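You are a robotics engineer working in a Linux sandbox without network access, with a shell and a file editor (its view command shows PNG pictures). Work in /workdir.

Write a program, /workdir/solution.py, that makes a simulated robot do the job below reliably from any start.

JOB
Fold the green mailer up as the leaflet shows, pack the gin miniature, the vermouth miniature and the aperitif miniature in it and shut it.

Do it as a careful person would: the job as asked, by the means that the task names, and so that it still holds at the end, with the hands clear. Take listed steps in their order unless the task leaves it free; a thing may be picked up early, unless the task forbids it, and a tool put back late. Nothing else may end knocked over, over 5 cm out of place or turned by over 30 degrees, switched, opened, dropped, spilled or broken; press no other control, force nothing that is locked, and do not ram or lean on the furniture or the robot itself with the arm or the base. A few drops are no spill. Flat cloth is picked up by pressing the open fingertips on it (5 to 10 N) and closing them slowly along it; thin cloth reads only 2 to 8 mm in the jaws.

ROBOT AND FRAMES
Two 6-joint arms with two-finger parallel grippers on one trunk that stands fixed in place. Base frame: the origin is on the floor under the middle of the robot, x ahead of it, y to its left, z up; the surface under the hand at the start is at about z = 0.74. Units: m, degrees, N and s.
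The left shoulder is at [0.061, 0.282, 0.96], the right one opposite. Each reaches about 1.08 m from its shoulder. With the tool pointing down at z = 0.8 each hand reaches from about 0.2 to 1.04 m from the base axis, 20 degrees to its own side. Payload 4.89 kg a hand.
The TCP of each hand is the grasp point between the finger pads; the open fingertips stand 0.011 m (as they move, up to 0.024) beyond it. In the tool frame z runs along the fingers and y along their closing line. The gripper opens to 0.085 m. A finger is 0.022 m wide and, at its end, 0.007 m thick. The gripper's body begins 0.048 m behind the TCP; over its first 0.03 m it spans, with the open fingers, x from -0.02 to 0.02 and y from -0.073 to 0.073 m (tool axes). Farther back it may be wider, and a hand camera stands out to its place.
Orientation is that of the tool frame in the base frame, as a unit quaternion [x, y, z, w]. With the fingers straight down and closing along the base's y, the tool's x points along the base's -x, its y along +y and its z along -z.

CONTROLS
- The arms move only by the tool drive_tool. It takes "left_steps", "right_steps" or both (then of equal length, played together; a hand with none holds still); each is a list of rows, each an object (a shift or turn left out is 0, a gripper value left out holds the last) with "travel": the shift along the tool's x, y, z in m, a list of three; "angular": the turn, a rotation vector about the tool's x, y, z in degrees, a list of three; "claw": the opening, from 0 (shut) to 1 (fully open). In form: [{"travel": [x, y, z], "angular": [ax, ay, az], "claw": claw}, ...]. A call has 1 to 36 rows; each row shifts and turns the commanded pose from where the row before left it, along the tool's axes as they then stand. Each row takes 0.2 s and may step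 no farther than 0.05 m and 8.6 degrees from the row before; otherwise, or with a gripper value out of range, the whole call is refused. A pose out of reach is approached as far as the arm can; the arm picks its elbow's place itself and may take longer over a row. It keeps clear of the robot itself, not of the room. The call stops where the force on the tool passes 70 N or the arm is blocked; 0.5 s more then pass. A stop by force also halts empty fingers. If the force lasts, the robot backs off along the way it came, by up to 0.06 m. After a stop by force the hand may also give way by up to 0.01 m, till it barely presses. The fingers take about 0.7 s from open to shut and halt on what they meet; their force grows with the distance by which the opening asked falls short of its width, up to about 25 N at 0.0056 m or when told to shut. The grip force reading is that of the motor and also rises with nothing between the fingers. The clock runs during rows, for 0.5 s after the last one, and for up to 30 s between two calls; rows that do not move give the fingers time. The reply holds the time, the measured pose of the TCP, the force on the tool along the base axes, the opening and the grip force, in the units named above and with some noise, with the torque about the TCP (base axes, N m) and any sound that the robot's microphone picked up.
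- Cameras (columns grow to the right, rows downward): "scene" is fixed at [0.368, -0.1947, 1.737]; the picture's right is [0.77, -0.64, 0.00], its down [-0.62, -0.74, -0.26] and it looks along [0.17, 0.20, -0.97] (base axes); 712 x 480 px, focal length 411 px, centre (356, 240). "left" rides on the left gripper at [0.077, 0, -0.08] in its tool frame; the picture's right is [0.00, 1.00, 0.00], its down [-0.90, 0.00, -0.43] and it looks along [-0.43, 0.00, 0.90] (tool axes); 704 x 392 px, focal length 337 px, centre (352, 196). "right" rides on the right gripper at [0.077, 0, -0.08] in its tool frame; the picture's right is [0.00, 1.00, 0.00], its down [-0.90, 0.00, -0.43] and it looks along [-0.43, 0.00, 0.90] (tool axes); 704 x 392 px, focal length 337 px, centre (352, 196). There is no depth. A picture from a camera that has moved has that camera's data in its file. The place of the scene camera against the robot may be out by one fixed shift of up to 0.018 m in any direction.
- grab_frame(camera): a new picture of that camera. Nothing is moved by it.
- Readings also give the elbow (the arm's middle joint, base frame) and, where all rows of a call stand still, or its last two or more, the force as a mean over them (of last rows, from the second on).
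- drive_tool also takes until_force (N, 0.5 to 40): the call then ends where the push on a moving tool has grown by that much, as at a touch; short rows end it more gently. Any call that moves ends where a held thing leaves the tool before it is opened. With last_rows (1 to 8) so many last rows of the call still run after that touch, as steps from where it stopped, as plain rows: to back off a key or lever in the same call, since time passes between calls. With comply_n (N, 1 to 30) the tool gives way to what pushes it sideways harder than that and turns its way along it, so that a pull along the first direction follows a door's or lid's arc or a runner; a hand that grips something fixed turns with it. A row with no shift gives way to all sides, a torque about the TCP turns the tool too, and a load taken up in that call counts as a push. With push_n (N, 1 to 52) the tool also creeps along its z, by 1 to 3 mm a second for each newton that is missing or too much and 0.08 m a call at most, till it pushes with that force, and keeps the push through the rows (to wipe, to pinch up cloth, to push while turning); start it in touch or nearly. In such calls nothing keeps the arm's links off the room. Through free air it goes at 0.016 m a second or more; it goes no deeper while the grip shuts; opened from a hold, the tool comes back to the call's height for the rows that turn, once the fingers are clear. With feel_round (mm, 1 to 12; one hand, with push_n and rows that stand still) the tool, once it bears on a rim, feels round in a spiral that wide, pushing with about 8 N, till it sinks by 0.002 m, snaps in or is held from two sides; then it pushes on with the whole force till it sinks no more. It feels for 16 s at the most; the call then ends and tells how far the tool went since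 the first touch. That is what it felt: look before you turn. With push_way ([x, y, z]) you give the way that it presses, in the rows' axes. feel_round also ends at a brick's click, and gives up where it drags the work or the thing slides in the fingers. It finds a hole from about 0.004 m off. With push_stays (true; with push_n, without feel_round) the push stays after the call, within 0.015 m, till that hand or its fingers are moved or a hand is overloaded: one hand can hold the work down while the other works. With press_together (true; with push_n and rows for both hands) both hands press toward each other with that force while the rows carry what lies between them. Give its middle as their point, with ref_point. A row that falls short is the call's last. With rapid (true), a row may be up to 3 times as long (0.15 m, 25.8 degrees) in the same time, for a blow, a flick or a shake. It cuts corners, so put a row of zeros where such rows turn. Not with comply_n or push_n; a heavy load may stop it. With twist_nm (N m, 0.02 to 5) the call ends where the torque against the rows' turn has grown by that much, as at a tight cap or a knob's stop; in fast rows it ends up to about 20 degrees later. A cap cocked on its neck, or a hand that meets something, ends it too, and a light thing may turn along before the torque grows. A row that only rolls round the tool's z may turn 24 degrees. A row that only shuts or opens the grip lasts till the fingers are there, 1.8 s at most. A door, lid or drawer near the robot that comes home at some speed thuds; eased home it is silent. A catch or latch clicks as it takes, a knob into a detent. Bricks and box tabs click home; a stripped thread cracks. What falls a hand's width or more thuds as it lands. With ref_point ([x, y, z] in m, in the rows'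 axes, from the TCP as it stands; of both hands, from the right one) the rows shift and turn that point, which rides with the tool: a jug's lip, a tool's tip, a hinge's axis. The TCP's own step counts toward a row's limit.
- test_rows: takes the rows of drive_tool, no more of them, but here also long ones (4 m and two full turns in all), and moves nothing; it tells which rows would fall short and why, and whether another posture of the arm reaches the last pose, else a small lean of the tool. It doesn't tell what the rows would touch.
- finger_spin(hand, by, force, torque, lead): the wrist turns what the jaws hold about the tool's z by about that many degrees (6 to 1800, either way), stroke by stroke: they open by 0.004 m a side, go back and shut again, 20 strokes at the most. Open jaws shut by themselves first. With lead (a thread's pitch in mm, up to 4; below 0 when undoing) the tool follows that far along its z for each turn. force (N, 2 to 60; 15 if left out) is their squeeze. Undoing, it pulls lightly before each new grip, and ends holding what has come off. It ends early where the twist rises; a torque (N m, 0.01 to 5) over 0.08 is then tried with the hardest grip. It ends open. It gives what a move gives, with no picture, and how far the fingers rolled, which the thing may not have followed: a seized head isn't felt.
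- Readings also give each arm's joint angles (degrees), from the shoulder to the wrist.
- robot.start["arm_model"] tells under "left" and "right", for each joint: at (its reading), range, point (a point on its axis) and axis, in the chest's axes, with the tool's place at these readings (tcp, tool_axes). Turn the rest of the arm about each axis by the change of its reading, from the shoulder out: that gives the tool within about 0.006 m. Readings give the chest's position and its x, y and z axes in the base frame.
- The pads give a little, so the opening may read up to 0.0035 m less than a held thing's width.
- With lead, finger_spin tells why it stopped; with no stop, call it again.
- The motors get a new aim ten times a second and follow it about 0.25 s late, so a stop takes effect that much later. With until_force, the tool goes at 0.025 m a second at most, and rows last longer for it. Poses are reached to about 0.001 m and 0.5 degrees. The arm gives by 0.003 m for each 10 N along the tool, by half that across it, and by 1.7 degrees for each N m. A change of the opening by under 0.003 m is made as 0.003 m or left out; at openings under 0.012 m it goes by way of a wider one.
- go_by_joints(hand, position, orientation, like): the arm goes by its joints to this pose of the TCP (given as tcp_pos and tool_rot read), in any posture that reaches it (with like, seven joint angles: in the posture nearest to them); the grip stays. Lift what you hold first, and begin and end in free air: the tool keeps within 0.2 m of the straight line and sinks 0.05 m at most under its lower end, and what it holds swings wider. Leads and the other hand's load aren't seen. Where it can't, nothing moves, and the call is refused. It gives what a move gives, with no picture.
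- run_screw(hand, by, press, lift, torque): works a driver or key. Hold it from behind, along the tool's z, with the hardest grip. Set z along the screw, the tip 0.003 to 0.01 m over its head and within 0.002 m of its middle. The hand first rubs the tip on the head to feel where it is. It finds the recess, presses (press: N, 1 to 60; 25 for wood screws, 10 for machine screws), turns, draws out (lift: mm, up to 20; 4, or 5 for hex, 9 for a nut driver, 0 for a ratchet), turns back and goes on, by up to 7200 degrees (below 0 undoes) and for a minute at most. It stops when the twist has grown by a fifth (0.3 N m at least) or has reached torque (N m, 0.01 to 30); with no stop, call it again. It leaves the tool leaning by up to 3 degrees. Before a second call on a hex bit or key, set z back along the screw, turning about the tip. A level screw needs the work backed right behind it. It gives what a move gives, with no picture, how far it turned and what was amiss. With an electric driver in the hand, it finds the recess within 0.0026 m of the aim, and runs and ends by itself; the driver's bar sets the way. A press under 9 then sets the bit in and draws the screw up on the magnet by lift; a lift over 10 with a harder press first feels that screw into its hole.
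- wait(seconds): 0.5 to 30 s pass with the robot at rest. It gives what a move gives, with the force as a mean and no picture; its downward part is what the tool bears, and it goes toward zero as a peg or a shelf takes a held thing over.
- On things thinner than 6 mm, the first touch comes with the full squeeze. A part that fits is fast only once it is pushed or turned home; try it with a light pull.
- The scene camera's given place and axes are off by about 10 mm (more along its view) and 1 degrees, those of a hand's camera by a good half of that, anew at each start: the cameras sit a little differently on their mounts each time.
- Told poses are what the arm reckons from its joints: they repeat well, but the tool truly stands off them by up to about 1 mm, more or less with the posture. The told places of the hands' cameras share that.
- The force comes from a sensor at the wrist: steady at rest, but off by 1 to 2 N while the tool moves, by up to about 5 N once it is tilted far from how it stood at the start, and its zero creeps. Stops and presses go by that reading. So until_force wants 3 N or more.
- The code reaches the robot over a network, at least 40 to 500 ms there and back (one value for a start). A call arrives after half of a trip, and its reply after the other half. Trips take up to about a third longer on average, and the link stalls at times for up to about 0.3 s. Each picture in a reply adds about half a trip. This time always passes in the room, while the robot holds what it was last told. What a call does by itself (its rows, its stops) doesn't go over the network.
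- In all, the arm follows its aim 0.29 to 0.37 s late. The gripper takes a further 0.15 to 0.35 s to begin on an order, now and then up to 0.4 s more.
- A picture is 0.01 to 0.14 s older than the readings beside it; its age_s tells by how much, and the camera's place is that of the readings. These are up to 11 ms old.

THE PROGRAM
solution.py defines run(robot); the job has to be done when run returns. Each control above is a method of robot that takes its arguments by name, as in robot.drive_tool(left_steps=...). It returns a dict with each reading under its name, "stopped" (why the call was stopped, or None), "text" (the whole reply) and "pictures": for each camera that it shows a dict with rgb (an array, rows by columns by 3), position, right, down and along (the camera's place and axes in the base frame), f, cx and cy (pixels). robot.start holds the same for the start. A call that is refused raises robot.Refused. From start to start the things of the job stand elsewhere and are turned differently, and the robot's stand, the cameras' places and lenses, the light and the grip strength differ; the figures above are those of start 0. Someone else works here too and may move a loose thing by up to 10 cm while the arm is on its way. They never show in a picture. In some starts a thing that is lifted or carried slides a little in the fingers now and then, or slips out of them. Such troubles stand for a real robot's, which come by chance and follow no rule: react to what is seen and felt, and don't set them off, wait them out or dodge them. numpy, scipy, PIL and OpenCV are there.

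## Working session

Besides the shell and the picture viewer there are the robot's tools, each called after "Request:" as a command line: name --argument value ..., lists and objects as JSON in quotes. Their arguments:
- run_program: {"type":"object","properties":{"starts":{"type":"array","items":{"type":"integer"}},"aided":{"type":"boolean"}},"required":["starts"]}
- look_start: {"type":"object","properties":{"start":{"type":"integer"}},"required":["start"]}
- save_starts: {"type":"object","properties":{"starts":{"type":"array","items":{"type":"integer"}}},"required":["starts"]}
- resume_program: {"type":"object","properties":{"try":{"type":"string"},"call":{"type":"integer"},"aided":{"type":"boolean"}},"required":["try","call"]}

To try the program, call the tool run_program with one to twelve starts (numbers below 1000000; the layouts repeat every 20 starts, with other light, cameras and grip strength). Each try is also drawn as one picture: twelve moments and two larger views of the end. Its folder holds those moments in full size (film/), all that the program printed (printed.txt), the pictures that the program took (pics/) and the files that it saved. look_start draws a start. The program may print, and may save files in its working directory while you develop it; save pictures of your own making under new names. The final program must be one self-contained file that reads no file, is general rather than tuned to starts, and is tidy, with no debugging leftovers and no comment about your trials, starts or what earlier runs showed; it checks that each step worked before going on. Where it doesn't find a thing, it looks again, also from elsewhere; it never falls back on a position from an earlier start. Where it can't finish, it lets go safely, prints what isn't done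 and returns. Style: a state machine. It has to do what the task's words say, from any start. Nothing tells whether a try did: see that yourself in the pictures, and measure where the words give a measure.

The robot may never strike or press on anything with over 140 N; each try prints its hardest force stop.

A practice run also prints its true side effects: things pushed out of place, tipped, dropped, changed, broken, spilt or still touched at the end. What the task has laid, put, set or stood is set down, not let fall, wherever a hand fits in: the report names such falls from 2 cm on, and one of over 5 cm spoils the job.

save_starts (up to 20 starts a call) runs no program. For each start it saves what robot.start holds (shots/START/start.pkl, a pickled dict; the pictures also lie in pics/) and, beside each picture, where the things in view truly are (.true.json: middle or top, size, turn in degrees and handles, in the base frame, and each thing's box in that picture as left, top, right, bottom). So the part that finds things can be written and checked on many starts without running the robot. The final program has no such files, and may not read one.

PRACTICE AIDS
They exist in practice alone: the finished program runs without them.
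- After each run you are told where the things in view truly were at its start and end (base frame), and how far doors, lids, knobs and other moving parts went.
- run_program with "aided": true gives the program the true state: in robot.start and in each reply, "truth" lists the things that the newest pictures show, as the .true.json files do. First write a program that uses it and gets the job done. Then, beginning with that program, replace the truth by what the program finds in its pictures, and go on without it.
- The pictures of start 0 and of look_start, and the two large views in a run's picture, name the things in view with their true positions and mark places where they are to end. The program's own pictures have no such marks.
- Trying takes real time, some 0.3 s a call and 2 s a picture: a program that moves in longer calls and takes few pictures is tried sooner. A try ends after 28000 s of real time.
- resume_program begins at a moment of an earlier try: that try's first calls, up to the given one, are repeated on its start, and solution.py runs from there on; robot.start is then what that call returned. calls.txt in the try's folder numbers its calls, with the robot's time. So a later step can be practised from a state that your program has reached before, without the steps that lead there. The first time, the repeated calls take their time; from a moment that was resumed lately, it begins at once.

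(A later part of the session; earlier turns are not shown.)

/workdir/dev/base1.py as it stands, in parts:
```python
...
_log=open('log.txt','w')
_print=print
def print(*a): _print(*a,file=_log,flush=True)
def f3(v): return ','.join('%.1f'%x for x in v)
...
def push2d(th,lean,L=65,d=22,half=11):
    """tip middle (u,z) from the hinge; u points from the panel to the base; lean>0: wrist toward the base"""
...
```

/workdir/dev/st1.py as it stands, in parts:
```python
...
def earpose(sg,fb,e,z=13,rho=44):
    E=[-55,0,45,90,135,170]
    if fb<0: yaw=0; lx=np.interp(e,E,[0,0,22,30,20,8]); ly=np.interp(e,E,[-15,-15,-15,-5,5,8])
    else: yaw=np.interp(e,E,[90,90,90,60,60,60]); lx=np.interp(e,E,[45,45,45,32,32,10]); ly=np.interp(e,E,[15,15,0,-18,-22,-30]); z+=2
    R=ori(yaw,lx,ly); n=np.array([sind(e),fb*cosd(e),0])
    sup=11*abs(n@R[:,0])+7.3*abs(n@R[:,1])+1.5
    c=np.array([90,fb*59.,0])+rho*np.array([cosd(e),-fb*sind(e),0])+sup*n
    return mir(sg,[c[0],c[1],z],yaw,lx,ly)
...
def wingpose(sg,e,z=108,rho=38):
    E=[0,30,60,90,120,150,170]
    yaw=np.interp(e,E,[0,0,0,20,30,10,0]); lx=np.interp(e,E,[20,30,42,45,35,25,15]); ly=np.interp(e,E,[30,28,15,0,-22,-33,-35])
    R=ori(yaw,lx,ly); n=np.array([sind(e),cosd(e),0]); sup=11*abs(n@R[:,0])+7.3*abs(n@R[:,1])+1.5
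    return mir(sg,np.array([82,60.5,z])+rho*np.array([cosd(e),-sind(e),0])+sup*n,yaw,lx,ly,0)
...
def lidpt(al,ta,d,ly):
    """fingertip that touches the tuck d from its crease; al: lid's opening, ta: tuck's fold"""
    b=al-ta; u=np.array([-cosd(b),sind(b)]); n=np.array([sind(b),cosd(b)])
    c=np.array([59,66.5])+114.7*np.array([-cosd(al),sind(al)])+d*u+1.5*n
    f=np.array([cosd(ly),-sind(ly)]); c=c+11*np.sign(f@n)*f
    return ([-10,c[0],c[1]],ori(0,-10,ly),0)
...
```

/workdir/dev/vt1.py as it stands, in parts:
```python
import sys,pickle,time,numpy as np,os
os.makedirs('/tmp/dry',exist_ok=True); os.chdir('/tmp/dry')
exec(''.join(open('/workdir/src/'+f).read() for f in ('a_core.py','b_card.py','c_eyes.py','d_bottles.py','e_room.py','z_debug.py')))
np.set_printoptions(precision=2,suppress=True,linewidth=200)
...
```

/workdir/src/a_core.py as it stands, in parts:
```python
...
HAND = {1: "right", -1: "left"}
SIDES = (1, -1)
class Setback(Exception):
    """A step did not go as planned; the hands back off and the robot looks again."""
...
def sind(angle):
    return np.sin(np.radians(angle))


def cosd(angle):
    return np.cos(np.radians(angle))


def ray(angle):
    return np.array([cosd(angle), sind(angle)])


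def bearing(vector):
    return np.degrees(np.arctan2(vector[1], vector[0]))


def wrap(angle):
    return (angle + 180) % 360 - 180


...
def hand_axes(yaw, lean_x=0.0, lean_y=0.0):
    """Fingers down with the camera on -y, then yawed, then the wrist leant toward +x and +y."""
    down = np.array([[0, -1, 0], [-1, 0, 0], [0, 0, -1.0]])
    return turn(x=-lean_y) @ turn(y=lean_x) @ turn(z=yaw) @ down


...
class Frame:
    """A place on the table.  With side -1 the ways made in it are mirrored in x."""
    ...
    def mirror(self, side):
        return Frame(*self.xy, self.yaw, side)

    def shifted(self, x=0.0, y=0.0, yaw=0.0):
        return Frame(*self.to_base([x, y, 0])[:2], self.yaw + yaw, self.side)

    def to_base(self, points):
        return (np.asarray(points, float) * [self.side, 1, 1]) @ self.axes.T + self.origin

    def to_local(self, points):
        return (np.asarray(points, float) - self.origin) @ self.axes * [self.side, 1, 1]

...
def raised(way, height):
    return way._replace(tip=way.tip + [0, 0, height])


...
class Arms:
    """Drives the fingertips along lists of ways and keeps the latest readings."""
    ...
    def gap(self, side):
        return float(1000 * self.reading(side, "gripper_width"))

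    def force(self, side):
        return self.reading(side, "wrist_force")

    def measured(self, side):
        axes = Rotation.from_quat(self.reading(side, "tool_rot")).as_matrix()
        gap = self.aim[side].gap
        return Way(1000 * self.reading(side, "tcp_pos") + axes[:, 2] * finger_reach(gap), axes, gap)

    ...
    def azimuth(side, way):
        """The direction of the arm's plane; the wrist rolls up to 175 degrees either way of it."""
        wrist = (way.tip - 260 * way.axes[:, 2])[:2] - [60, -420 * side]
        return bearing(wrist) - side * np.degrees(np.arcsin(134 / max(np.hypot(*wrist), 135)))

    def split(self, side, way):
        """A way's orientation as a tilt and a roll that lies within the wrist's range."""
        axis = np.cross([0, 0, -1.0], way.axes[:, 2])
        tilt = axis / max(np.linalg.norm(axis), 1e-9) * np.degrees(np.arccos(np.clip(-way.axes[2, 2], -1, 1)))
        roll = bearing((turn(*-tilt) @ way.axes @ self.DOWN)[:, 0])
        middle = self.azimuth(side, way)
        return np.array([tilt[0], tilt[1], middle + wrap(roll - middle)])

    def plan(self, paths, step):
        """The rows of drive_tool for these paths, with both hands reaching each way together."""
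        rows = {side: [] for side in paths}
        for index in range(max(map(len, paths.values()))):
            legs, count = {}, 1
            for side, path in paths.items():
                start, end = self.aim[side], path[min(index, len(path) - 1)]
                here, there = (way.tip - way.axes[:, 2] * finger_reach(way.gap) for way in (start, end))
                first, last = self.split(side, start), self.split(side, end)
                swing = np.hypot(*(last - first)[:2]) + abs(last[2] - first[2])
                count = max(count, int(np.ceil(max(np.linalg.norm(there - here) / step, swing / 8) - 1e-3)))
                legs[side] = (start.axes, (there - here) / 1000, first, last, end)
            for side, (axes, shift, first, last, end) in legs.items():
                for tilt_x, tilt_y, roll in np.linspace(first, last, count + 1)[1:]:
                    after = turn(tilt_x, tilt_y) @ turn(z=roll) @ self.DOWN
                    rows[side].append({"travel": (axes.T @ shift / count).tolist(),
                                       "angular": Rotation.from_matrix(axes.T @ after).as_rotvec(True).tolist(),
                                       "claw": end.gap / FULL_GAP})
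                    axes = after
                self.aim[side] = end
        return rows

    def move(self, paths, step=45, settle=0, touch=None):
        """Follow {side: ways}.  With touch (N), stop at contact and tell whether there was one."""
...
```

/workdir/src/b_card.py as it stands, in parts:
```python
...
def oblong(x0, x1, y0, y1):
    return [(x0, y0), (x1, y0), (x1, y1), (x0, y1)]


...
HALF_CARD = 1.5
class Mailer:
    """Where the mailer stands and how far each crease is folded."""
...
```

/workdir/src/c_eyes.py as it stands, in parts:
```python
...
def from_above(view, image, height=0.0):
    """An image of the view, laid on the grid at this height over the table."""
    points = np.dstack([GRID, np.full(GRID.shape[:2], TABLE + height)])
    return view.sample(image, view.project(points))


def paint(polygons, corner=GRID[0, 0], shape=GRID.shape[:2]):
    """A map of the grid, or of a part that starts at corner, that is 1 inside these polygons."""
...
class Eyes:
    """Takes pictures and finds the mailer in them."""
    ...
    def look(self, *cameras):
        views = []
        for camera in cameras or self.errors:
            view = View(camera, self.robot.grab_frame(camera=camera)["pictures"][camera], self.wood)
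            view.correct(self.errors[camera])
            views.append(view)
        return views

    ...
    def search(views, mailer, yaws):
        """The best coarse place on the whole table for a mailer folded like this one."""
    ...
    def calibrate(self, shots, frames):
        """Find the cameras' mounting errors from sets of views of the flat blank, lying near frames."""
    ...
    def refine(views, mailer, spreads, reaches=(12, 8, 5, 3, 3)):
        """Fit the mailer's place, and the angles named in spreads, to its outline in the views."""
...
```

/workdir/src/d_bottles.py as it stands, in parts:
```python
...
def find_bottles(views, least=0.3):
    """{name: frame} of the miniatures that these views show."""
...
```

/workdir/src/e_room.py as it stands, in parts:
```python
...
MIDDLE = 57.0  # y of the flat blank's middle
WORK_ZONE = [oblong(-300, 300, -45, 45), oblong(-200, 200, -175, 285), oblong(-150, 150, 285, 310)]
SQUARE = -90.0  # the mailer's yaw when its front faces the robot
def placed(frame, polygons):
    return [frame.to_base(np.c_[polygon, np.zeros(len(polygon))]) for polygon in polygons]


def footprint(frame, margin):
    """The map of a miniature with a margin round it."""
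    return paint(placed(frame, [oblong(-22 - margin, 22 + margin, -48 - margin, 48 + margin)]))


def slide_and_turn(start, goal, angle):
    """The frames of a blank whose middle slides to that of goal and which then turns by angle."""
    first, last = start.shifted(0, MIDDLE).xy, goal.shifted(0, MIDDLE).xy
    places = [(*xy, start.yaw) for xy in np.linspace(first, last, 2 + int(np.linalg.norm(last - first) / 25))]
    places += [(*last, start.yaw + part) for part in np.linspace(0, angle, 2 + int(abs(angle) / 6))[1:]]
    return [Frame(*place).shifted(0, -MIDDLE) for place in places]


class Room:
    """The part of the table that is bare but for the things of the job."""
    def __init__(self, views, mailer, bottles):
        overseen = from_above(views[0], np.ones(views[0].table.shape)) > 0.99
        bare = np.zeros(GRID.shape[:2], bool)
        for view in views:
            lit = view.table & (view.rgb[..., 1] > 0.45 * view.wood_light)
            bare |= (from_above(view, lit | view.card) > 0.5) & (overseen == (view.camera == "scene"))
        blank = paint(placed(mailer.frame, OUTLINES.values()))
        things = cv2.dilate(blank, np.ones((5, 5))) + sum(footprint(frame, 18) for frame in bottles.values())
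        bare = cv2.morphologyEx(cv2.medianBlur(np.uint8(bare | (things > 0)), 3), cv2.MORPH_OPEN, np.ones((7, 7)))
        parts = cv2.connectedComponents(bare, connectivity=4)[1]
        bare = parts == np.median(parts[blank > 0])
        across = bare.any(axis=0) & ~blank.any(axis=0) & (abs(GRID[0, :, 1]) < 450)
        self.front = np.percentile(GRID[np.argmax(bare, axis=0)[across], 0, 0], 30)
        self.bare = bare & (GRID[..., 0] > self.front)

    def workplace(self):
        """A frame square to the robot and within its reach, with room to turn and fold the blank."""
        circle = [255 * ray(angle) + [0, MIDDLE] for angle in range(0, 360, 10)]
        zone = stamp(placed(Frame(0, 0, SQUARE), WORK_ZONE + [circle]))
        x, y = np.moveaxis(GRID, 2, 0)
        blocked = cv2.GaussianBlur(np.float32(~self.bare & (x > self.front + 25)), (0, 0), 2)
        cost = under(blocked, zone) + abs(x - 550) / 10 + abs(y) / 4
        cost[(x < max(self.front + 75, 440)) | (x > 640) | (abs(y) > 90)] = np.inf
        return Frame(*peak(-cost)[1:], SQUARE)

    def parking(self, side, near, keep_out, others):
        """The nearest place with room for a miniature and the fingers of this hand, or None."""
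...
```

View /workdir/v/a.jpg

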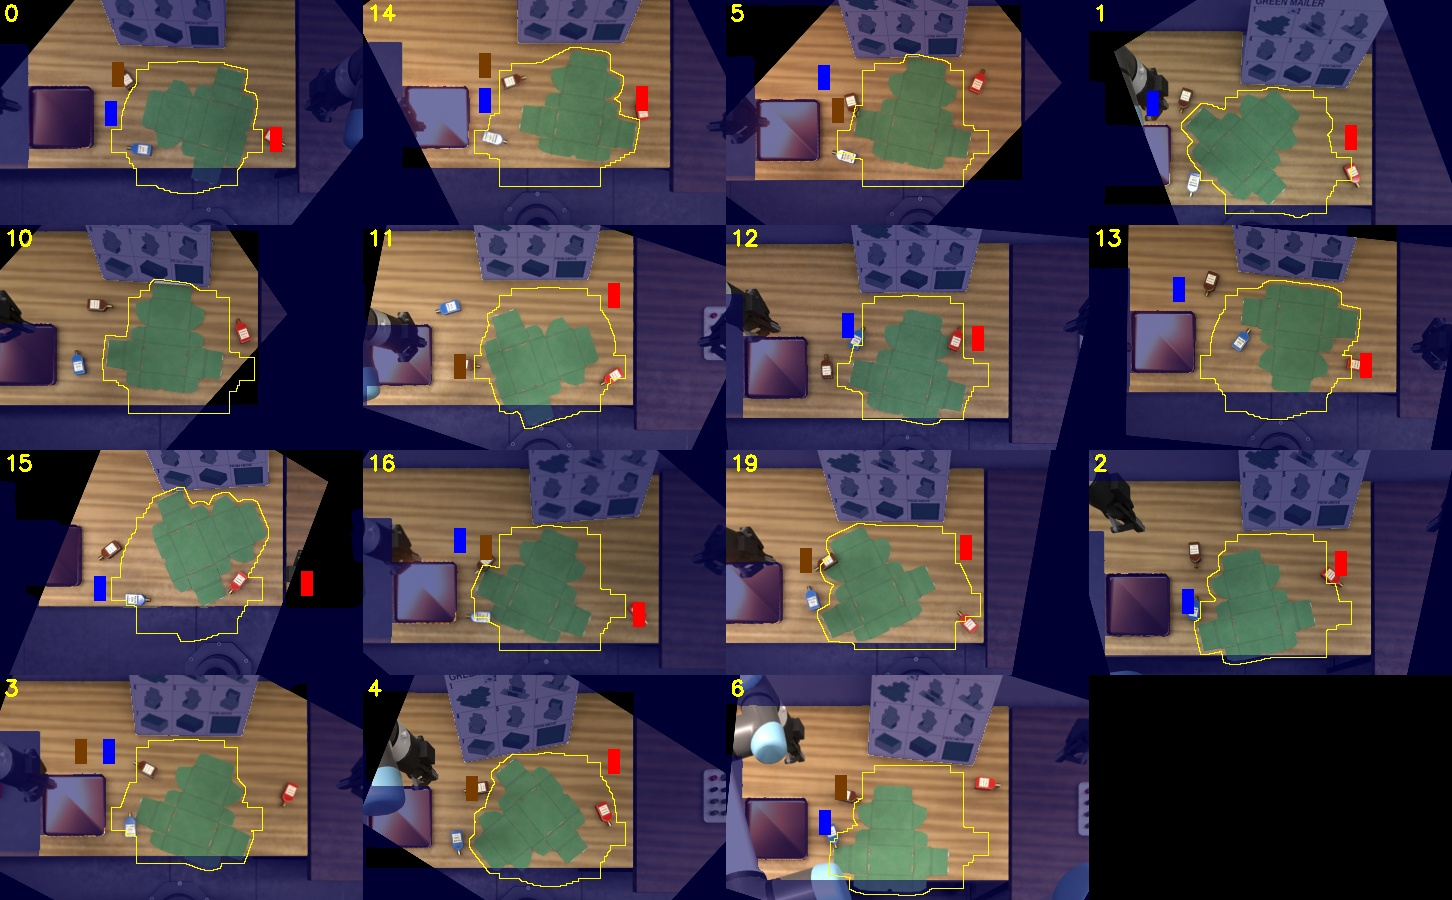

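```bash
cd /workdir && python - <<'E'
s=open('src/e_room.py').read()
old=s[s.index("        overseen = from_above"):s.index("        blank = paint(")]
new='''        self.seen = from_above(views[0], np.ones(views[0].table.shape)) > 0.99
        lit = [view.card | view.table & (view.rgb[..., 1] > 0.45 * view.wood_light) for view in views]
        bare = np.max([from_above(view, mask) for view, mask in zip(views, lit)], axis=0) > 0.5
'''
s=s.replace(old,new).replace("np.float32(~self.bare & (x > self.front + 25))","np.float32(self.seen & ~self.bare & (x > self.front + 25))")
s=s.replace("self.front + 75, 440","self.front + 75, 455").replace("oblong(-150, 150, 285, 310)","oblong(-150, 150, 285, 300)").replace("circle = [255 *","circle = [248 *")
open('src/e_room.py','w').write(s)
E
cat > src/f_poses.py <<'E'


# ---------------------------------------------------------------- fingertip poses
# A pose is (x, y, z, yaw, lean_x, lean_y, gap) in the mailer's frame, mirrored for the left hand.

def behind_panel(angle, lean, length=65.0, depth=15.0, half=11.0):
    """Where a fingertip pushes a panel that is raised by angle: (inward, up) from its crease.

    The finger, half as thick as half and leaning inward by lean, reaches depth below the panel's edge.
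    """
    along, outward = np.array([-cosd(angle), sind(angle)]), np.array([-sind(angle), -cosd(angle)])
    up, inward = np.array([sind(lean), cosd(lean)]), np.array([cosd(lean), -sind(lean)])
    face = HALF_CARD * outward + [0, HALF_CARD]
    if angle < 90 + lean:
        return face + length * along - depth * up - half * inward
    return face + (length - depth) * along - half * inward


def front_pose(angle, x, lean, lean_x=0):
    inward, z = behind_panel(angle, lean)
    return x, -59 + inward, z + 0.5, 0, lean_x, lean


def back_pose(angle, x, lean_x, length=239):
    inward, z = behind_panel(angle, 0, length, 25, 8)
    return x, 59 - inward, z + 3, 90, lean_x


def lid_lift_pose(angle):
    """Under the tuck flap's side edge, with the back wall raised by angle."""
    share = np.interp(angle, [10, 40, 90], [0, 0.7, 1])
    y = 59 + 203 * cosd(angle) + np.interp(angle, [10, 60, 110], [0, 10, 14])
    return 76 - 12 * share, y, 203 * sind(angle) - 22 - 8 * share, 90, 40


def flap_pose(angle, crease, way, radius, stance):
    """Behind a flap on an upright crease that is folded toward -y (way 1) or +y (way -1)."""
    outward, axes = np.array([sind(angle), way * cosd(angle), 0]), hand_axes(*stance)
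    stand_off = 11 * abs(outward @ axes[:, 0]) + 7.3 * abs(outward @ axes[:, 1]) + HALF_CARD
    return (*(crease + radius * np.array([cosd(angle), -way * sind(angle), 0]) + stand_off * outward), *stance)


def ear_pose(way, angle, z=13):
    if way > 0:
        stances, z = ([90, 90, 90, 60, 60, 60], [45, 45, 45, 32, 32, 10], [15, 15, 0, -18, -22, -30]), z + 2
    else:
        stances = [0] * 6, [0, 0, 22, 30, 20, 8], [-15, -15, -15, -5, 5, 8]
    stance = [np.interp(angle, [-55, 0, 45, 90, 135, 170], row) for row in stances]
    return flap_pose(angle, [90, 59 * way, z], way, 44, stance)


def wing_pose(angle):
    stances = [0, 0, 0, 20, 30, 10, 0], [20, 30, 42, 45, 35, 25, 15], [30, 28, 15, 0, -22, -33, -35]
    stance = [np.interp(angle, [0, 30, 60, 90, 120, 150, 170], row) for row in stances]
    return flap_pose(angle, [82, 60.5, 108], 1, 38, stance)


def side_pose(angle):
    """Behind the side's three panels while they rise as one."""
    lean = np.interp(angle, [30, 90], [30, 0])
    inward, z = behind_panel(angle, -lean, 135, 22, 10.5) if angle < 90 - lean else (
        -135 * cosd(angle) - 12, 135 * sind(angle) - 20.5)
    return 93.4 - inward, 0, z, 0, lean, -8


def roll_pose(x, z, gap=70):
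    """The inner finger's pad at x, the other finger outside the wall."""
    return x + gap / 2, 0, z, 0, 0, -8, gap


def over_wall(angle, radius, stand_off):
    """(x, z) behind the inner wall as it turns about the wall's top."""
    return [90, 66.5] + radius * ray(angle) + stand_off * ray(angle - 90)


def on_lid(opening, distance, bend=0.0, beyond=0.0):
    """(y, z) on the outside of the lid, or beyond it on the tuck flap, with the lid open by opening."""
    tuck = opening - bend
    return ([59, 66.5] + distance * ray(180 - opening) + beyond * ray(180 - tuck)
            + HALF_CARD * ray(90 - tuck))


def tuck_pose(opening, bend, beyond, lean=5):
    """On the tuck flap's outer face."""
    y, z = on_lid(opening, 114.7, bend, beyond) + 11 * np.sign(ray(-lean) @ ray(90 - opening + bend)) * ray(-lean)
    return -20, y, z, 0, -12, lean


def tuck_edge_pose(y, z, lean=0):
    """The finger's rear face at y, against the tuck flap's edge."""
    return -20, y - 11 * cosd(lean), z + 11 * sind(lean), 0, -12, lean


def lid_pose(opening):
    y, z = on_lid(opening, 92)
    return 40, y + 7, z, 90, 22, 15
E
cat > /tmp/cmp.py <<'E'
import os; os.chdir('/tmp/dry')
exec(''.join(open('/workdir/src/'+f).read() for f in ('a_core.py','b_card.py','f_poses.py')))
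new=dict(globals())
exec(open('/workdir/dev/base1.py').read().replace('_print=print','_print=print').replace("def print(*a): _print(*a,file=_log,flush=True)","")+open('/workdir/dev/st1.py').read())
for a in (30,35,50,60,80,100,140,168):
    for lo in (115,95):
        l=float(np.clip(a-lo,-35,0)); print(a,l,push2d(a,l,d=15)-behind_panel(a,l),end=' ')
    print(push2d(a,0,L=239,d=25,half=8)-behind_panel(a,0,239,25,8))
for a in range(15,96,10):
    lean=np.interp(a,[30,90],[30,0]); E=np.array([93.4,1.5])+135*np.array([cosd(a),sind(a)]); c=E-22*np.array([sind(lean),cosd(lean)])+12*np.array([cosd(lean),-sind(lean)])
    print(a,c,np.array(side_pose(a))[[0,2]])
for e in (-45,30,166): print(np.array(earpose(1,1,e)[0])-ear_pose(1,e)[:3],np.array(earpose(1,-1,e)[0])-ear_pose(-1,e)[:3],np.array(wingpose(1,e)[0])-wing_pose(e)[:3])
for a in ((97,0,40,10),(45,0,40,10),(2,43,50,5)): print(np.array(lidpt(*a)[0])-tuck_pose(*a)[:3])
E
python /tmp/cmp.py
```

```text
30 -35.0 [0. 0.] 30 -35.0 [0. 0.] [0. 0.]
35 -35.0 [0. 0.] 35 -35.0 [0. 0.] [0. 0.]
50 -35.0 [0. 0.] 50 -35.0 [0. 0.] [0. 0.]
60 -35.0 [0. 0.] 60 -35.0 [0. 0.] [0. 0.]
80 -35.0 [0. 0.] 80 -15.0 [0. 0.] [0. 0.]
100 -15.0 [0. 0.] 100 0.0 [0. 0.] [0. 0.]
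140 0.0 [0. 0.] 140 0.0 [0. 0.] [0. 0.]
168 0.0 [0. 0.] 168 0.0 [0. 0.] [0. 0.]
15 [223.2  11.4] [222.3  10.7]
25 [215.1  33.5] [214.5  32.9]
35 [204.5  53.9] [204.   53.3]
45 [191.5  72. ] [191.2  71.6]
55 [175.7  87.5] [175.5  87.1]
65 [157.4  99.8] [157.3  99.5]
75 [137.4 108.5] [137.3 108.3]
85 [116.2 113.5] [116.2 113.4]
95 [ 93.6 114. ] [ 93.6 114. ]
[0. 0. 0.] [0. 0. 0.] [0. 0. 0.]
[0. 0. 0.] [0. 0. 0.] [0. 0. 0.]
[ 0. -0.  0.] [-0.  0.  0.] [0. 0. 0.]
[10. -0.  0.]
[10. -0.  0.]
[10.  0. -0.]
```

```bash
cd /workdir && python - <<'E'
s=open('src/f_poses.py').read()
old=s[s.index("    inward, z = behind_panel(angle, -lean"):s.index("def roll_pose")]
s=s.replace(old,'''    x, z = [93.4, HALF_CARD] + 135 * ray(angle) - 22 * ray(90 - lean) + 12 * ray(-lean)
    return x, 0, z, 0, lean, -8


''')
open('src/f_poses.py','w').write(s)
E
cat > src/g_hands.py <<'E'


# ---------------------------------------------------------------- folding

class Folder:
    """The hands' moves on the mailer.  One hand works, the other one holds; side tells which."""

    def __init__(self, robot):
        self.arms, self.eyes = Arms(robot), Eyes(robot)
        self.mailer = None
        self.side = 1

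    def go(self, hand=(), other=(), frame=None, **options):
        """Move the working hand and the other one along poses in the mailer's frame."""
        frame = (frame or self.mailer.frame).mirror(self.side)
        paths = {side: [frame.way(*pose) for pose in poses]
                 for side, poses in ((self.side, hand), (-self.side, other)) if len(poses)}
        return self.arms.move(paths, **options)

    def both(self, frame, *poses):
        self.arms.move({side: [frame.mirror(side).way(*pose) for pose in poses] for side in SIDES}, settle=1)

    def confirm(self):
        """Just before touching the mailer, see that it still lies where it was."""

    def note(self, tag):
        pass

    def bear_on_edge(self, pose_at, force):
        """Feed the hand along pose_at(depth) till it pushes an edge with this force; gives that depth."""
        frame = self.mailer.frame.mirror(self.side)
        inward = frame.way(*pose_at(1)).tip - frame.way(*pose_at(0)).tip
        self.go([pose_at(-7)], step=5, settle=3)
        zero, depth = self.arms.force(self.side), 2.0
        for _ in range(6):
            self.go([pose_at(depth)], step=3, settle=3)
            missing = force + (self.arms.force(self.side) - zero) @ inward
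            self.note('bear %.1f missing %.1f' % (depth, missing))
            if abs(missing) < 1:
                return depth
            depth += np.clip(missing / 2, -2, 3)
        raise Setback("the card's edge was not felt")

    def hold_floor(self):
        self.go(other=[(-55, -8, 110, -90, -10), (-45, -8, 15, -90, -10)])
        self.go(other=[(-45, -8, -5, -90, -10)], step=6)

    def leave_floor(self):
        self.go(other=[(-55, -8, 110, -90, -10)])

    def lift_front(self):
        """Hold the back wall down and lift the front edge by friction, which bends the back crease."""
        def at_edge(depth, angle=0):
            radius = 183 - depth + 0.06 * angle
            return 22, 48 - radius * cosd(angle), radius * sind(angle), 0, 0, 1

        self.go([(22, -135, 100, 0, 0, 1)], [(22, 80, 100, 0, -20, 15)], settle=1)
        self.confirm()
        self.go([(22, -145, 10, 0, 0, 1)], [(22, 80, 15, 0, -20, 15)])
        self.go([(22, -145, 0, 0, 0, 1)], [(22, 77, -3, 0, -20, 15)], step=5)
        depth = self.bear_on_edge(at_edge, 7)
        self.go([at_edge(depth, angle) for angle in (3, 8, 14, 20, 27, 37)], step=8, settle=2)
        self.note('lifted')
        self.go([at_edge(depth + 1, 25), at_edge(depth + 1, 20), at_edge(depth - 4, 15), at_edge(depth - 14, 15)], step=8)

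    def raise_walls(self):
        """From under the lifted front, press the floor flat and raise the front wall, then the back."""
        self.go([(22, -150, 12, 0, 0, -35), (22, -112, 12, 0, 0, -35)], step=10)
        self.go(other=[(22, 80, 30, 0, -20, 15), (0, 0, 35, -90, -30), (0, 0, 0, -90, -30)], step=8, settle=2)
        self.note('floor down')
        self.go([front_pose(angle, 22, np.clip(angle - 115, -35, 0)) for angle in range(30, 101, 10)], step=10, settle=2)
        self.go([front_pose(angle, 22, -35) for angle in (80, 60, 45)] + [(32, -135, 80, 0, 0, -35)], step=15)
        self.note('front')
        self.go([(200, -50, 150, 45, 30), (200, 230, 100, 90, 40), (120, 259, 30, 90, 40)])
        self.go([(110, 259, 14, 90, 40), lid_lift_pose(10)], step=10)
        self.go([lid_lift_pose(angle) for angle in (15, 20, 30, 40, 50, 60, 70, 80, 92)], step=20, settle=2)
        self.go([lid_lift_pose(angle) for angle in (70, 50, 35)] + [(150, 240, 130, 90, 40)], step=25)
        self.go([(220, 100, 220, 90, 30)], [(-20, -15, 100, -90, -30)])

    def crease_back(self):
        """Fold the back wall far forward, so that it stays upright when it springs back."""
        self.go([(200, 200, 260, 90, 20), (-20, 275, 220, 90, 20)], [(-148, 0, 100, -90, -30)], settle=1)
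        self.confirm()
        self.go(other=[(-148, 0, 20, -90, -30)])
        self.go([(-20, 275, 130, 90, 20)], [(-148, 0, -1, -90, -30)], step=12)
        self.go([back_pose(angle, -20, 20) for angle in range(45, 126, 10)], step=25)
        inward = [back_pose(angle, -20, 20, length) for angle, length in ((130, 160), (135, 100), (140, 80))]
        self.go(inward, step=15)
        self.go([back_pose(angle, -20, 20, 80) for angle in (150, 160, 168)], step=3, settle=2)
        self.note('back')
        self.go([back_pose(150, -20, 20, 80), inward[2], inward[0]]
                + [back_pose(angle, -20, 20) for angle in (120, 100, 80, 70)] + [(150, 160, 280, 90, 20)], step=25)

    def crease_front(self):
        def pose(angle):
            return front_pose(angle, -25, np.clip(angle - 95, -35, 0), 8)

        self.go([(220, 30, 230, 45, 20), (100, -130, 150, 0, 8, -20), (-25, -140, 70, 0, 8, -35), pose(35)])
        self.go([pose(angle) for angle in range(50, 141, 10)], step=10)
        self.go([pose(155), pose(168)], step=3, settle=2)
        self.note('front')
        self.go([pose(angle) for angle in range(160, 60, -20)] + [(-25, -110, 100, 0, 8, -15)], step=15)
        self.go([(120, -110, 160, 30, 20, -15)], [(-170, 0, 100, -90, -30)])

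    def crease_ear(self, way):
        yaw = 90 if way > 0 else 0
        stance = ear_pose(way, -50)[3:]
        self.go([(200, 60 * way, 130, yaw, 25), (190, 140 * way, 110, *stance), (125, 140 * way, 30, *stance),
                 (112, 125 * way, 15, *stance)])
        self.go([ear_pose(way, angle) for angle in (*range(-45, 151, 15), 160, 166)], step=10, settle=2)
        self.note('ear')
        self.go([ear_pose(way, 150), ear_pose(way, 130, 40), ear_pose(way, 120, 80), (150, -20, 110, yaw, 25, -10)], step=15)

    def square_back(self):
        self.go([(200, 120, 280, 90, 25), (50, 170, 260, 90, 25), back_pose(68, 50, 25)])
        self.go([back_pose(angle, 50, 25) for angle in (80, 88, 93)], step=15, settle=2)
        self.go([back_pose(70, 50, 25), (200, 120, 260, 90, 25)], step=30)

    def square_front(self):
        self.go([(200, -100, 150, 0, 10, -20), (60, -110, 80, 0, 10, -20), front_pose(60, 60, -20, 10)])
        self.go([front_pose(angle, 60, -20, 10) for angle in (75, 85, 90)], step=6, settle=2)
        self.go([front_pose(60, 60, -20, 10), (100, -110, 100, 0, 10, -20), (220, -50, 120, 45, 10, -10)], step=30)

    def lift_side(self):
        """Lift the side's edge by friction, so that a finger gets under it."""
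        def at_edge(depth, angle=0):
            radius = np.interp(angle, [8, 15, 25, 45], [134.6, 133.1, 129.6, 123.1]) - depth
            return 104.4 + radius * cosd(angle), 0, radius * sind(angle) - 0.3, 90

        self.go([(250, 0, 110, 90), (250, 0, 12, 90)])
        self.go([(250, 0, -0.3, 90)], step=5)
        depth = self.bear_on_edge(at_edge, 7)
        self.go([at_edge(depth, angle) for angle in (2, 5, 10)], step=3)
        self.go([at_edge(depth, angle) for angle in (15, 20, 25, 35, 45)], step=8, settle=2)
        self.note('side lifted')
        self.go([(225, 0, 55, 90), (255, 0, 40, 90)], step=15, settle=2)

    def roll_side(self):
        """Raise the outer wall, roll the inner one over the ears and press its tabs into their slots."""
        def over(angle, gap=70):
            x, z = over_wall(angle, 50, 3)
            return roll_pose(x + 7, z, gap)

        self.go([(260, 0, 30, 0, 35), (250, 0, 8, 0, 35)])
        self.go([(225, 0, 8, 0, 35)] + [side_pose(angle) for angle in range(15, 96, 10)], step=12, settle=2)
        self.go([over(105, 0), over(120, 20), over(135, 50), over(150), over(165), over(180)], step=8, settle=2)
        self.go([roll_pose(*over_wall(angle, radius, 4.8)) for angle, radius in ((195, 48), (210, 50), (225, 52), (240, 55))]
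                + [roll_pose(66, 13), roll_pose(70, 10)], step=6, settle=2)
        self.go([roll_pose(75, 10.5), roll_pose(80, 11.5), roll_pose(85, 12.5)], step=3, settle=2)
        self.note('rolled')
        self.go([roll_pose(78, 11, 24)], step=8, settle=2)
        self.go([roll_pose(90, 11, 0)], step=5, settle=5)
        self.note('pinched')
        self.go([roll_pose(70, 12, 40)], step=5, settle=2)
        self.go([roll_pose(70, 85, 40)] + [roll_pose(90, 85, 0)] * 3 + [roll_pose(90, 74, 0)], step=20)
        self.go([roll_pose(90, 58, 0)], step=3, settle=2)
        self.note('pressed')
        self.go([roll_pose(90, 110, 0)])

    def crease_wing(self):
        self.go([(260, 20, 150, 0, 20, 15)], [(-70, -65, 130, -90, -20), (-35, -60, 82, -90, -20)], settle=1)
        self.confirm()
        self.go(other=[(-35, -60, 63, -90, -20)], step=5)
        self.go([(220, 110, 120, 0, 20, 30), wing_pose(-25)])
        self.go([wing_pose(angle) for angle in (*range(0, 151, 15), 160, 170, 180)], step=10, settle=2)
        self.note('wing')
        self.go([wing_pose(angle) for angle in (160, 140, 120, 100, 85, 70)] + [(190, 30, 130, 0, 35)], step=20)
        self.go(other=[(-35, -60, 80, -90, -20), (-70, -90, 130, -90, -20)])

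    def shut_lid(self):
        """Lower the lid, bend the tuck flap over the front wall, lead its edge inside and press it home."""
        front, rear = (90, 15, -40), (90, 20, 20)
        self.go([(150, -120, 130, 45, 15, -20)], [(-200, 60, 280, 0, -10), (-20, 100, 270, 0, -10, 10)], settle=1)
        self.confirm()
        self.go([(-15, -100, 70, *front), (-15, -65, 56, *front)], [tuck_pose(97, 0, 40, 10)])
        self.go(other=[tuck_pose(opening, 0, 40, 10) for opening in (90, 80, 70, 60, 52, 45)], step=15, settle=2)
        self.note('45')
        self.go([(40, -110, 50, *front), (220, -100, 80, 90, 20, -15), (250, 60, 100, 90, 20, 10)])
        self.go(other=[tuck_pose(opening, 0, 42) for opening in (35, 25, 15, 8, 2)], step=15, settle=2)
        self.note('down')
        self.go([(180, 120, 80, *rear), (-17, 110, 60, *rear), (-17, 66, 30, *rear)])
        self.go(other=[tuck_pose(2, 15, 45), tuck_pose(2, 30, 48), tuck_pose(2, 43, 50)], step=8, settle=2)
        self.note('bent')
        self.go(other=[tuck_pose(2, 42, 58), tuck_edge_pose(-110, 33, 3), tuck_edge_pose(-110, 27)], step=5, settle=2)
        for edge in ((-102, 30), (-94, 38), (-80, 52), (-68, 71, -5), (-64, 75, -8), (-52, 77, -12), (-52, 65, -12)):
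            self.go(other=[tuck_edge_pose(*edge)], step=5, settle=2)
        self.note('edge in')
        self.go([(-10, 110, 60, *rear), (60, 100, 170, *rear), lid_pose(58)])
        self.go([lid_pose(opening) for opening in (40, 30, 20)], step=8, settle=2)
        self.note('20')
        self.go(other=[tuck_edge_pose(-56, 76, -12), tuck_edge_pose(-90, 85, -12), (-150, -120, 130, 0, -15, -10)], step=15)
        self.go([lid_pose(12), lid_pose(6)], step=8, settle=2)
        self.go([lid_pose(-6)], step=4, settle=3, touch=20)
        self.note('pressed')
        self.go([lid_pose(20), (150, 0, 150, 90, 22)], step=10)
E
cat > src/h_carry.py <<'E'


# ---------------------------------------------------------------- moving things about

Grip = namedtuple("Grip", "turn y lean x")  # against the miniature's frame; x is where it is lowered in
GRIPS = {"gin": Grip(180, 12, -20, 22), "vermouth": Grip(180, 12, -20, -22), "aperitif": Grip(0, -34, 0, 0)}
WIDE, TIGHT, LOOSE = 78.0, 34.0, 50.0  # openings round a miniature


class Packer(Folder):
    """The hands' moves that slide the blank and carry the miniatures."""

    def cage(self, frames, sense):
        """Ways for two fingertips in opposite notches of the blank, which take it along these frames."""
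        notches = [(158.5, -70.8 * sense), (-158.5, 70.8 * sense)]
        line = frames[0].to_base([*notches[0], 0]) - frames[0].to_base([*notches[1], 0])
        if not -100 <= sense * wrap(bearing(line) - SQUARE) < 80:
            notches, line = notches[::-1], -line
        spare = min(85 - sense * wrap(bearing(line) - SQUARE), 120)
        frames = [frame for frame in frames if abs(frame.yaw - frames[0].yaw) <= spare]
        paths = {}
        for side, (x, y) in zip(SIDES, notches):
            for yaw in -90 * np.sign(x) * np.array([1, -1]):
                paths[side] = [frame.way(x, y, -0.3, yaw) for frame in frames]
                if all(abs(self.arms.roll(side, way)) < 160 for way in paths[side]):
                    break
        return paths

    def push_blank(self, frames, sense):
        paths = self.cage(frames, sense)
        frame = frames[0]
        beside = {}
        for side, path in paths.items():
            away = np.sign(frame.to_local(path[0].tip)) * [5, 5, 0]
            beside[side] = path[0]._replace(tip=path[0].tip + frame.axes @ away)
        self.arms.move({side: [raised(way, 150), raised(way, 80)] for side, way in beside.items()}, settle=1)
        self.confirm()
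        self.arms.move({side: [raised(way, 10)] for side, way in beside.items()})
        self.arms.move({side: [way, paths[side][0]] for side, way in beside.items()}, step=5)
        self.note('caged')
        self.arms.move(paths, step=20, settle=2)
        self.note('pushed')
        self.arms.move({side: [raised(path[-1], 150)] for side, path in paths.items()})

    def grip_frame(self, name, frame, pose):
        """The frame in which the hand takes a miniature, turned a little if the wrist can't roll so far."""
        frame = frame.shifted(yaw=GRIPS[name].turn)
        roll = self.arms.roll(self.side, frame.way(*pose))
        return frame.shifted(yaw=np.clip(roll, -170, 170) - roll)

    def pick(self, name, frame, y, lean, height):
        """Come down over a miniature, look at it closely, grip it and lift it to this height."""
        for hover in ((height + 20, 55), (55,), (55,), (55,)):
            grip = self.grip_frame(name, frame, (0, y, 55, 0, 0, lean))
            self.go([(0, y, z, 0, 0, lean, WIDE) for z in hover], frame=grip, settle=2)
            expected, frame = frame, find_bottles(self.eyes.look(HAND[self.side])).get(name)
            if frame is None:
                raise Setback(f"the {name} miniature is not under the hand")
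            if np.linalg.norm(frame.xy - expected.xy) < 12 and abs(wrap(frame.yaw - expected.yaw)) < 10:
                break
        grip = self.grip_frame(name, frame, (0, y, 55, 0, 0, lean))
        self.go([(0, y, 35, 0, 0, lean, WIDE)], frame=grip, step=20)
        if self.go([(0, y, 8, 0, 0, lean, WIDE)], frame=grip, step=8, touch=10):
            raise Setback(f"the fingers met something beside the {name} miniature")
        self.go([(0, y, 8, 0, 0, lean, TIGHT)], frame=grip, settle=3)
        self.go([(0, y, height, 0, 0, lean, TIGHT)], frame=grip, step=25, settle=2)
        self.note('picked ' + name)
        if abs(self.arms.gap(self.side) - 43) > 5:
            raise Setback(f"the {name} miniature is not in the hand")

    def set_down(self, frame, x, y, lean, floor):
        """Lower the miniature in the hand till it touches, and open the fingers a little."""
        self.go([(x, y, floor + 22, 0, 0, lean, TIGHT)], frame=frame, step=15, settle=1)
        self.go([(x, y, floor + 6.5, 0, 0, lean, TIGHT)], frame=frame, step=3, touch=4)
        self.note('down')
        z = frame.to_local(self.arms.measured(self.side).tip)[2]
        self.go([(x, y, z + 1, 0, 0, lean, LOOSE)], frame=frame, settle=3)

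    def park(self, name, frame, place, height):
        """Lay a miniature at this place, turned as its packing grip wants it."""
        y = 12 if GRIPS[name].turn else -12
        self.pick(name, frame, y, 0, height)
        frame = Frame(*place, SQUARE)
        self.go([(0, y, height, 0, 0, 0, TIGHT)], frame=frame, step=35)
        self.set_down(frame, 0, y, 0, 0)
        self.go([(0, y, 10, 0, 0, 0, 60), (0, y, 130, 0, 0, 0, 60)], frame=frame, step=30)

    def stow(self, name, frame):
        """Lay a miniature in the mailer; the first two are then pushed aside."""
        _, y, lean, x = GRIPS[name]
        self.pick(name, frame, y, lean, 95)
        x, y = x * self.side, y + 3
        self.go([(290, 0, 95, 0, 0, lean, TIGHT)], step=35)
        self.go([(150, -50, 95, 0, 0, lean, TIGHT), (x, y - 15, 95, 0, 0, lean, TIGHT), (x, y, 85, 0, 0, lean, TIGHT)], step=35)
        self.set_down(self.mailer.frame, x, y, lean, 3)
        if x:
            way = np.sign(x)

            def pushing(depth, tilt, back=0):
                tip = [way * depth, y, 13] + hand_axes(0, -way * tilt, lean) @ [0, -25 * way, -back]
                return (*tip, 0, -way * tilt, lean, LOOSE)

            self.go([pushing(-3, 10), pushing(5, 20), pushing(18, 28), pushing(30, 30)], step=6, settle=2)
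            self.go([pushing(26, 30), pushing(26, 30, 30), (0, 0, 80, 0, 0, lean, LOOSE)], step=20)
        self.go([(0, y - 10 * abs(np.sign(x)), 115, 0, 0, lean, LOOSE)], step=20, settle=1)
        self.note('stowed')
        self.go([(150, -60, 140, 0, 10, -10)])
E
cat > src/i_job.py <<'E'


# ---------------------------------------------------------------- the job

class Job(Packer):
    def __init__(self, robot):
        super().__init__(robot)
        self.room = self.goal = None
        self.bottles = {}
        self.packed = []

    def observe(self):
        self.both(Frame(max(self.mailer.frame.xy[0], 500), self.mailer.frame.xy[1], SQUARE), (220, -60, 210, 60, 30, -12))
        views = self.eyes.look()
        self.locate(views)
        self.bottles.update(find_bottles(views))

    def locate(self, views):
        rough = self.eyes.search(views, self.mailer, self.mailer.frame.yaw + np.arange(-20, 21, 4))
        self.mailer, share = self.eyes.refine(views, rough, {})

    def survey(self):
        self.both(Frame(620, 0, SQUARE), (380, -40, 330, 90, 12))
        shots, flat = [self.eyes.look()], Mailer(Frame(600, 0, 0))
        frames = [self.eyes.search(shots[0][:1], flat, range(-180, 180, 4)).frame]
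        x, y = frames[0].shifted(0, MIDDLE).xy
        for frame, pose in ((Frame(max(x, 540), y, SQUARE), (200, -190, 300, 15, 20, -10)),
                            (Frame(x, y, SQUARE), (190, 0, 220, 120, 10))):
            self.both(frame, pose)
            shots.append(self.eyes.look())
            frames.append(self.eyes.search(shots[-1], flat, frames[0].yaw + np.arange(-12, 13, 4)).frame)
        self.mailer, share = self.eyes.calibrate(shots, frames)
        self.bottles = find_bottles(sum(shots, []))
        self.room = Room([views[0] for views in shots], self.mailer, self.bottles)
        self.goal = self.room.workplace()
        return "clear"

    def route(self):
        return slide_and_turn(self.mailer.frame, self.goal, wrap(self.goal.yaw - self.mailer.frame.yaw))

    def handy(self, name, frame):
        """Whether the packing grip has room: the camera leans neither over the mailer nor far back."""
        grip = frame.shifted(yaw=GRIPS[name].turn)
        x, y, _ = self.goal.to_local(grip.to_base([0, -130, 0]))
        return abs(x) > 200 and y < 260 and 390 < np.linalg.norm(frame.xy - [60, -420 * np.sign(x)]) < 880

    def clear(self):
        swept = paint([part for frame in self.route() for part in placed(frame, OUTLINES.values())])
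        keep_out = cv2.dilate(swept, np.ones((7, 7))) | paint(placed(self.goal, WORK_ZONE))
        for name, frame in self.bottles.items():
            if (footprint(frame, 0) & keep_out).any() or not self.handy(name, frame):
                others = [other for key, other in self.bottles.items() if key != name]
                own = 1 if frame.xy[1] < self.goal.xy[1] else -1
                for self.side in (own, -own):
                    place = self.room.parking(self.side, frame.xy, keep_out, others)
                    if place:
                        break
                self.go(other=[(-330, 0, 250, -90, -10)], frame=self.goal)
                self.park(name, frame, place, 45)
                self.bottles[name] = Frame(*place, SQUARE + GRIPS[name].turn)
                self.observe()
                return "clear"
        return "place"

    def place(self):
        x, y, _ = self.goal.to_local(self.mailer.frame.origin)
        need = wrap(self.goal.yaw - self.mailer.frame.yaw)
        if abs(x) < 18 and -12 < y < 8 and abs(need) < 4:
            return "walls"
        self.push_blank(self.route(), 1 if need > 0 else -1)
        self.observe()
        return "clear"

    def walls(self):
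        self.side = 1
        self.lift_front()
        self.raise_walls()
        self.observe()
        return "back"

    def back(self):
        self.crease_back()
        self.crease_front()
        self.observe()
        return "ears"

    def ears(self):
        for self.side in SIDES:
            self.hold_floor()
            self.crease_ear(1)
            self.crease_ear(-1)
            self.leave_floor()
            self.observe()
        return "sides"

    def sides(self):
        for self.side in SIDES:
            self.hold_floor()
            if self.side == 1:
                self.square_back()
                self.square_front()
            self.lift_side()
            self.roll_side()
            self.leave_floor()
            self.observe()
        return "pack"

    def pack(self):
        for name in BOTTLES:
            frame = self.bottles[name]
            self.side = 1 if frame.xy[1] < self.goal.xy[1] else -1
            self.go([(290, -20, 170, 0, 10)], [(-290, -20, 200, -45, -15)])
            self.stow(name, frame)
            self.observe()
        return "wings"

    def wings(self):
        for self.side in SIDES:
            self.crease_wing()
            self.observe()
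        return "lid"

    def lid(self):
        self.side = 1
        self.shut_lid()
        self.observe()
        return "done"
E
python - <<'E'
s=open('/workdir/src/a_core.py').read()
s=s.replace('''    def plan(self, paths, step):''','''    def roll(self, side, way):
        return self.split(side, way)[2] - self.azimuth(side, way)

    def plan(self, paths, step):''')
open('/workdir/src/a_core.py','w').write(s)
E
cat > src/z_debug.py <<'E'


# ======================================================= development only
import pickle, time
_log = open("log.txt", "w")
def log(*a):
    print(*a, file=_log, flush=True)
def f3(v): return ','.join('%.1f' % x for x in v)
def truth_of(reply):
    return {t['name']: t for t in reply.get('truth', [])}
def true_frame(T, name='green mailer'):
    t = T[name]; return Frame(t['centre'][0] * 1000, t['centre'][1] * 1000, t['yaw'])
TN = {'front wall': 'front', 'back wall': 'back', 'lid': 'lid', 'tuck flap': 'tuck'}
for _s, _n in ((1, 'right '), (-1, 'left ')):
    TN.update({_n + a: (b, _s) for a, b in (('front ear', 'front ear'), ('back ear', 'back ear'), ('lid wing', 'wing'), ('outer wall', 'outer'), ('wall top', 'top'), ('inner wall', 'inner'))})
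def short(n): return n[0].upper() if isinstance(n, str) else ('r' if n[1] > 0 else 'l') + ''.join(w[0] for w in n[0].split()).upper()
def true_angles(T): return {TN[n[13:]]: t['now'] for n, t in T.items() if n[13:] in TN and 'now' in t}
def angles_text(A): return ' '.join('%s=%.0f' % (short(n), a) for n, a in sorted(A.items(), key=lambda k: short(k[0])))
E
cat > src/x_dev.py <<'E'

USE_TRUTH = True
class Spy:
    def __init__(s, robot): s.r = robot; s.T = {}; s.pics = {}; s.Refused = robot.Refused; s.start = robot.start; s.n = 0
    def __getattr__(s, name):
        def call(**k):
            r = getattr(s.r, name)(**k); s.T.update(truth_of(r)); s.n += 1
            if name == 'grab_frame': s.pics[k['camera']] = r['pictures'][k['camera']]
            return r
        return call
class Dev(Job):
    def __init__(s, robot):
        s.spy = Spy(robot); super().__init__(s.spy); s.sets = []; s.seen = {}; s.state = ''
    def changes(s):
        A = true_angles(s.spy.T); D = {n: a for n, a in A.items() if abs(a - s.seen.get(n, 0)) > 1.5}; s.seen.update(D); return angles_text(D)
    def note(s, tag):
        F = s.mailer.frame.mirror(s.side); A = s.arms
        log('  #%d %s t=%.0f' % (s.spy.n, tag, A.reply['clock']), ' | '.join(f"{f3(F.to_local(A.measured(k).tip))} F {f3(A.force(k) @ F.axes * [s.side, 1, 1])} w{A.gap(k):.0f}" for k in (s.side, -s.side)), s.changes(), A.heard)
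        A.heard = ''
    def dump(s, tag):
        s.sets.append({'tag': tag, 'pics': dict(s.spy.pics), 'truth': dict(s.spy.T), 'errors': dict(s.eyes.errors), 'wood': s.eyes.wood, 'frame': (*s.mailer.frame.xy, s.mailer.frame.yaw), 'angles': s.mailer.angles})
        pickle.dump(s.sets, open('sets.pkl', 'wb'))
    def locate(s, views):
        s.dump(s.state)
        if USE_TRUTH: s.mailer = Mailer(true_frame(s.spy.T), true_angles(s.spy.T))
        log('#%d seen' % s.spy.n, f3([*s.mailer.frame.xy, s.mailer.frame.yaw]), s.changes())
def run(robot):
    J = Dev(robot); J.state = 'survey'
    while J.state != 'done':
        log('== #%d' % J.spy.n, J.state, 't=%.0f' % J.arms.reply['clock'])
        try: J.state = getattr(J, J.state)()
        except Setback as e:
            log('SETBACK', e); J.note('at'); break
E
cat > dev/mk <<'E'
#!/bin/bash
cd /workdir; cat src/[a-i]_*.py src/z_debug.py src/${1:-x_dev}.py > solution.py; python -c "import ast;ast.parse(open('solution.py').read())"
E
chmod +x dev/mk; dev/mk
```

```text
(no output)
```

Request:
run_program --starts '[0]' --aided true

```text
start 0: the program ran to its end; ended at 766 s after 415 calls; force stops 1, the hardest at 80 N; side effects: kit box right side is still touched; kit box right roll is still touched; kit box right inner is still touched; picture: runs/042_start0/film.png
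truly, at the start (base frame, m): green mailer middle [0.614, -0.12, 0.742], turned -14.0 degrees; gin miniature middle [0.52, 0.189, 0.75], turned -7.0 degrees; green mailer inside top [0.615, -0.116, 0.743], turned -14.0 degrees; vermouth miniature middle [0.805, 0.244, 0.75], turned -55.0 degrees; aperitif miniature middle [0.56, -0.345, 0.75], turned 149.0 degrees; green mailer tuck flap middle [0.679, 0.14, 0.742], turned to 0.0 degrees (shut 90.0, open 0.0); green mailer front wall middle [0.592, -0.208, 0.742], turned to -0.0 degrees (shut 90.0, open 0.0); green mailer right front ear middle [0.705, -0.235, 0.742], turned to -0.0 degrees (shut 90.0, open 0.0); copper tray middle [0.645, 0.495, 0.751], turned -90.0 degrees; green mailer left front ear middle [0.48, -0.179, 0.742], turned to -0.0 degrees (shut 90.0, open 0.0); green mailer lid middle [0.658, 0.056, 0.742], turned to 0.0 degrees (shut 90.0, open 0.0); green mailer left lid wing middle [0.555, 0.082, 0.742], turned to 0.0 degrees (shut 90.0, open 0.0); green mailer right outer wall middle [0.737, -0.15, 0.742], turned to -0.0 degrees (shut 90.0, open 0.0); green mailer right lid wing middle [0.761, 0.031, 0.742], turned to -0.0 degrees (shut 90.0, open 0.0); green mailer right wall top middle [0.771, -0.159, 0.742], turned to -0.0 degrees (shut 90.0, open 0.0); green mailer left outer wall middle [0.492, -0.089, 0.742], turned to -0.1 degrees (shut 90.0, open 0.0)
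truly, at the end (base frame, m): green mailer middle [0.557, -0.008, 0.745], turned -85.0 degrees; gin miniature middle [0.666, 0.304, 0.75], turned 91.0 degrees; green mailer inside top [0.561, -0.008, 0.747], turned -85.0 degrees; vermouth miniature middle [0.82, 0.277, 0.75], turned 90.0 degrees; aperitif miniature middle [0.559, -0.355, 0.75], turned -90.0 degrees; green mailer right wall top middle [0.56, -0.043, 0.78], turned to 24.8 degrees (shut 90.0, open 0.0); green mailer right inner wall middle [0.557, -0.008, 0.784], turned to 1.5 degrees (shut 90.0, open 0.0); green mailer right outer wall middle [0.563, -0.073, 0.763], turned to 147.8 degrees (shut 90.0, open 0.0); green mailer front wall middle [0.467, -0.016, 0.743], turned to -2.8 degrees (shut 90.0, open 0.0); green mailer right front ear middle [0.478, -0.132, 0.744], turned to 1.9 degrees (shut 90.0, open 0.0); green mailer back wall middle [0.649, 0.001, 0.744], turned to -4.0 degrees (shut 90.0, open 0.0); green mailer right back ear middle [0.658, -0.115, 0.744], turned to 0.4 degrees (shut 90.0, open 0.0); green mailer left outer wall middle [0.546, 0.118, 0.745], turned to -0.0 degrees (shut 90.0, open 0.0); green mailer left front ear middle [0.457, 0.099, 0.743], turned to 0.5 degrees (shut 90.0, open 0.0); green mailer left back ear middle [0.636, 0.116, 0.744], turned to 0.1 degrees (shut 90.0, open 0.0); green mailer left wall top middle [0.542, 0.153, 0.745], turned to 1.0 degrees (shut 90.0, open 0.0)
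truly, parts that move: green mailer tuck flap turns from 90 (shut) to 0 (open) degrees: 0 at the start, 0 to 0 on the way, 0 at the end; green mailer front wall turns from 90 (shut) to 0 (open) degrees: -0 at the start, -2.8 to 0.8 on the way, -2.8 at the end; green mailer right front ear turns from 90 (shut) to 0 (open) degrees: -0 at the start, -0 to 1.9 on the way, 1.9 at the end; green mailer left front ear turns from 90 (shut) to 0 (open) degrees: -0 at the start, -0 to 0.8 on the way, 0.5 at the end; green mailer lid turns from 90 (shut) to 0 (open) degrees: 0 at the start, 0 to 0.5 on the way, 0.5 at the end; green mailer left lid wing turns from 90 (shut) to 0 (open) degrees: 0 at the start, 0 to 0.1 on the way, 0.1 at the end; green mailer right outer wall turns from 90 (shut) to 0 (open) degrees: -0 at the start, -0 to 148.1 on the way, 147.8 at the end; green mailer right lid wing turns from 90 (shut) to 0 (open) degrees: -0 at the start, -0 to 0.1 on the way, 0.1 at the end
```

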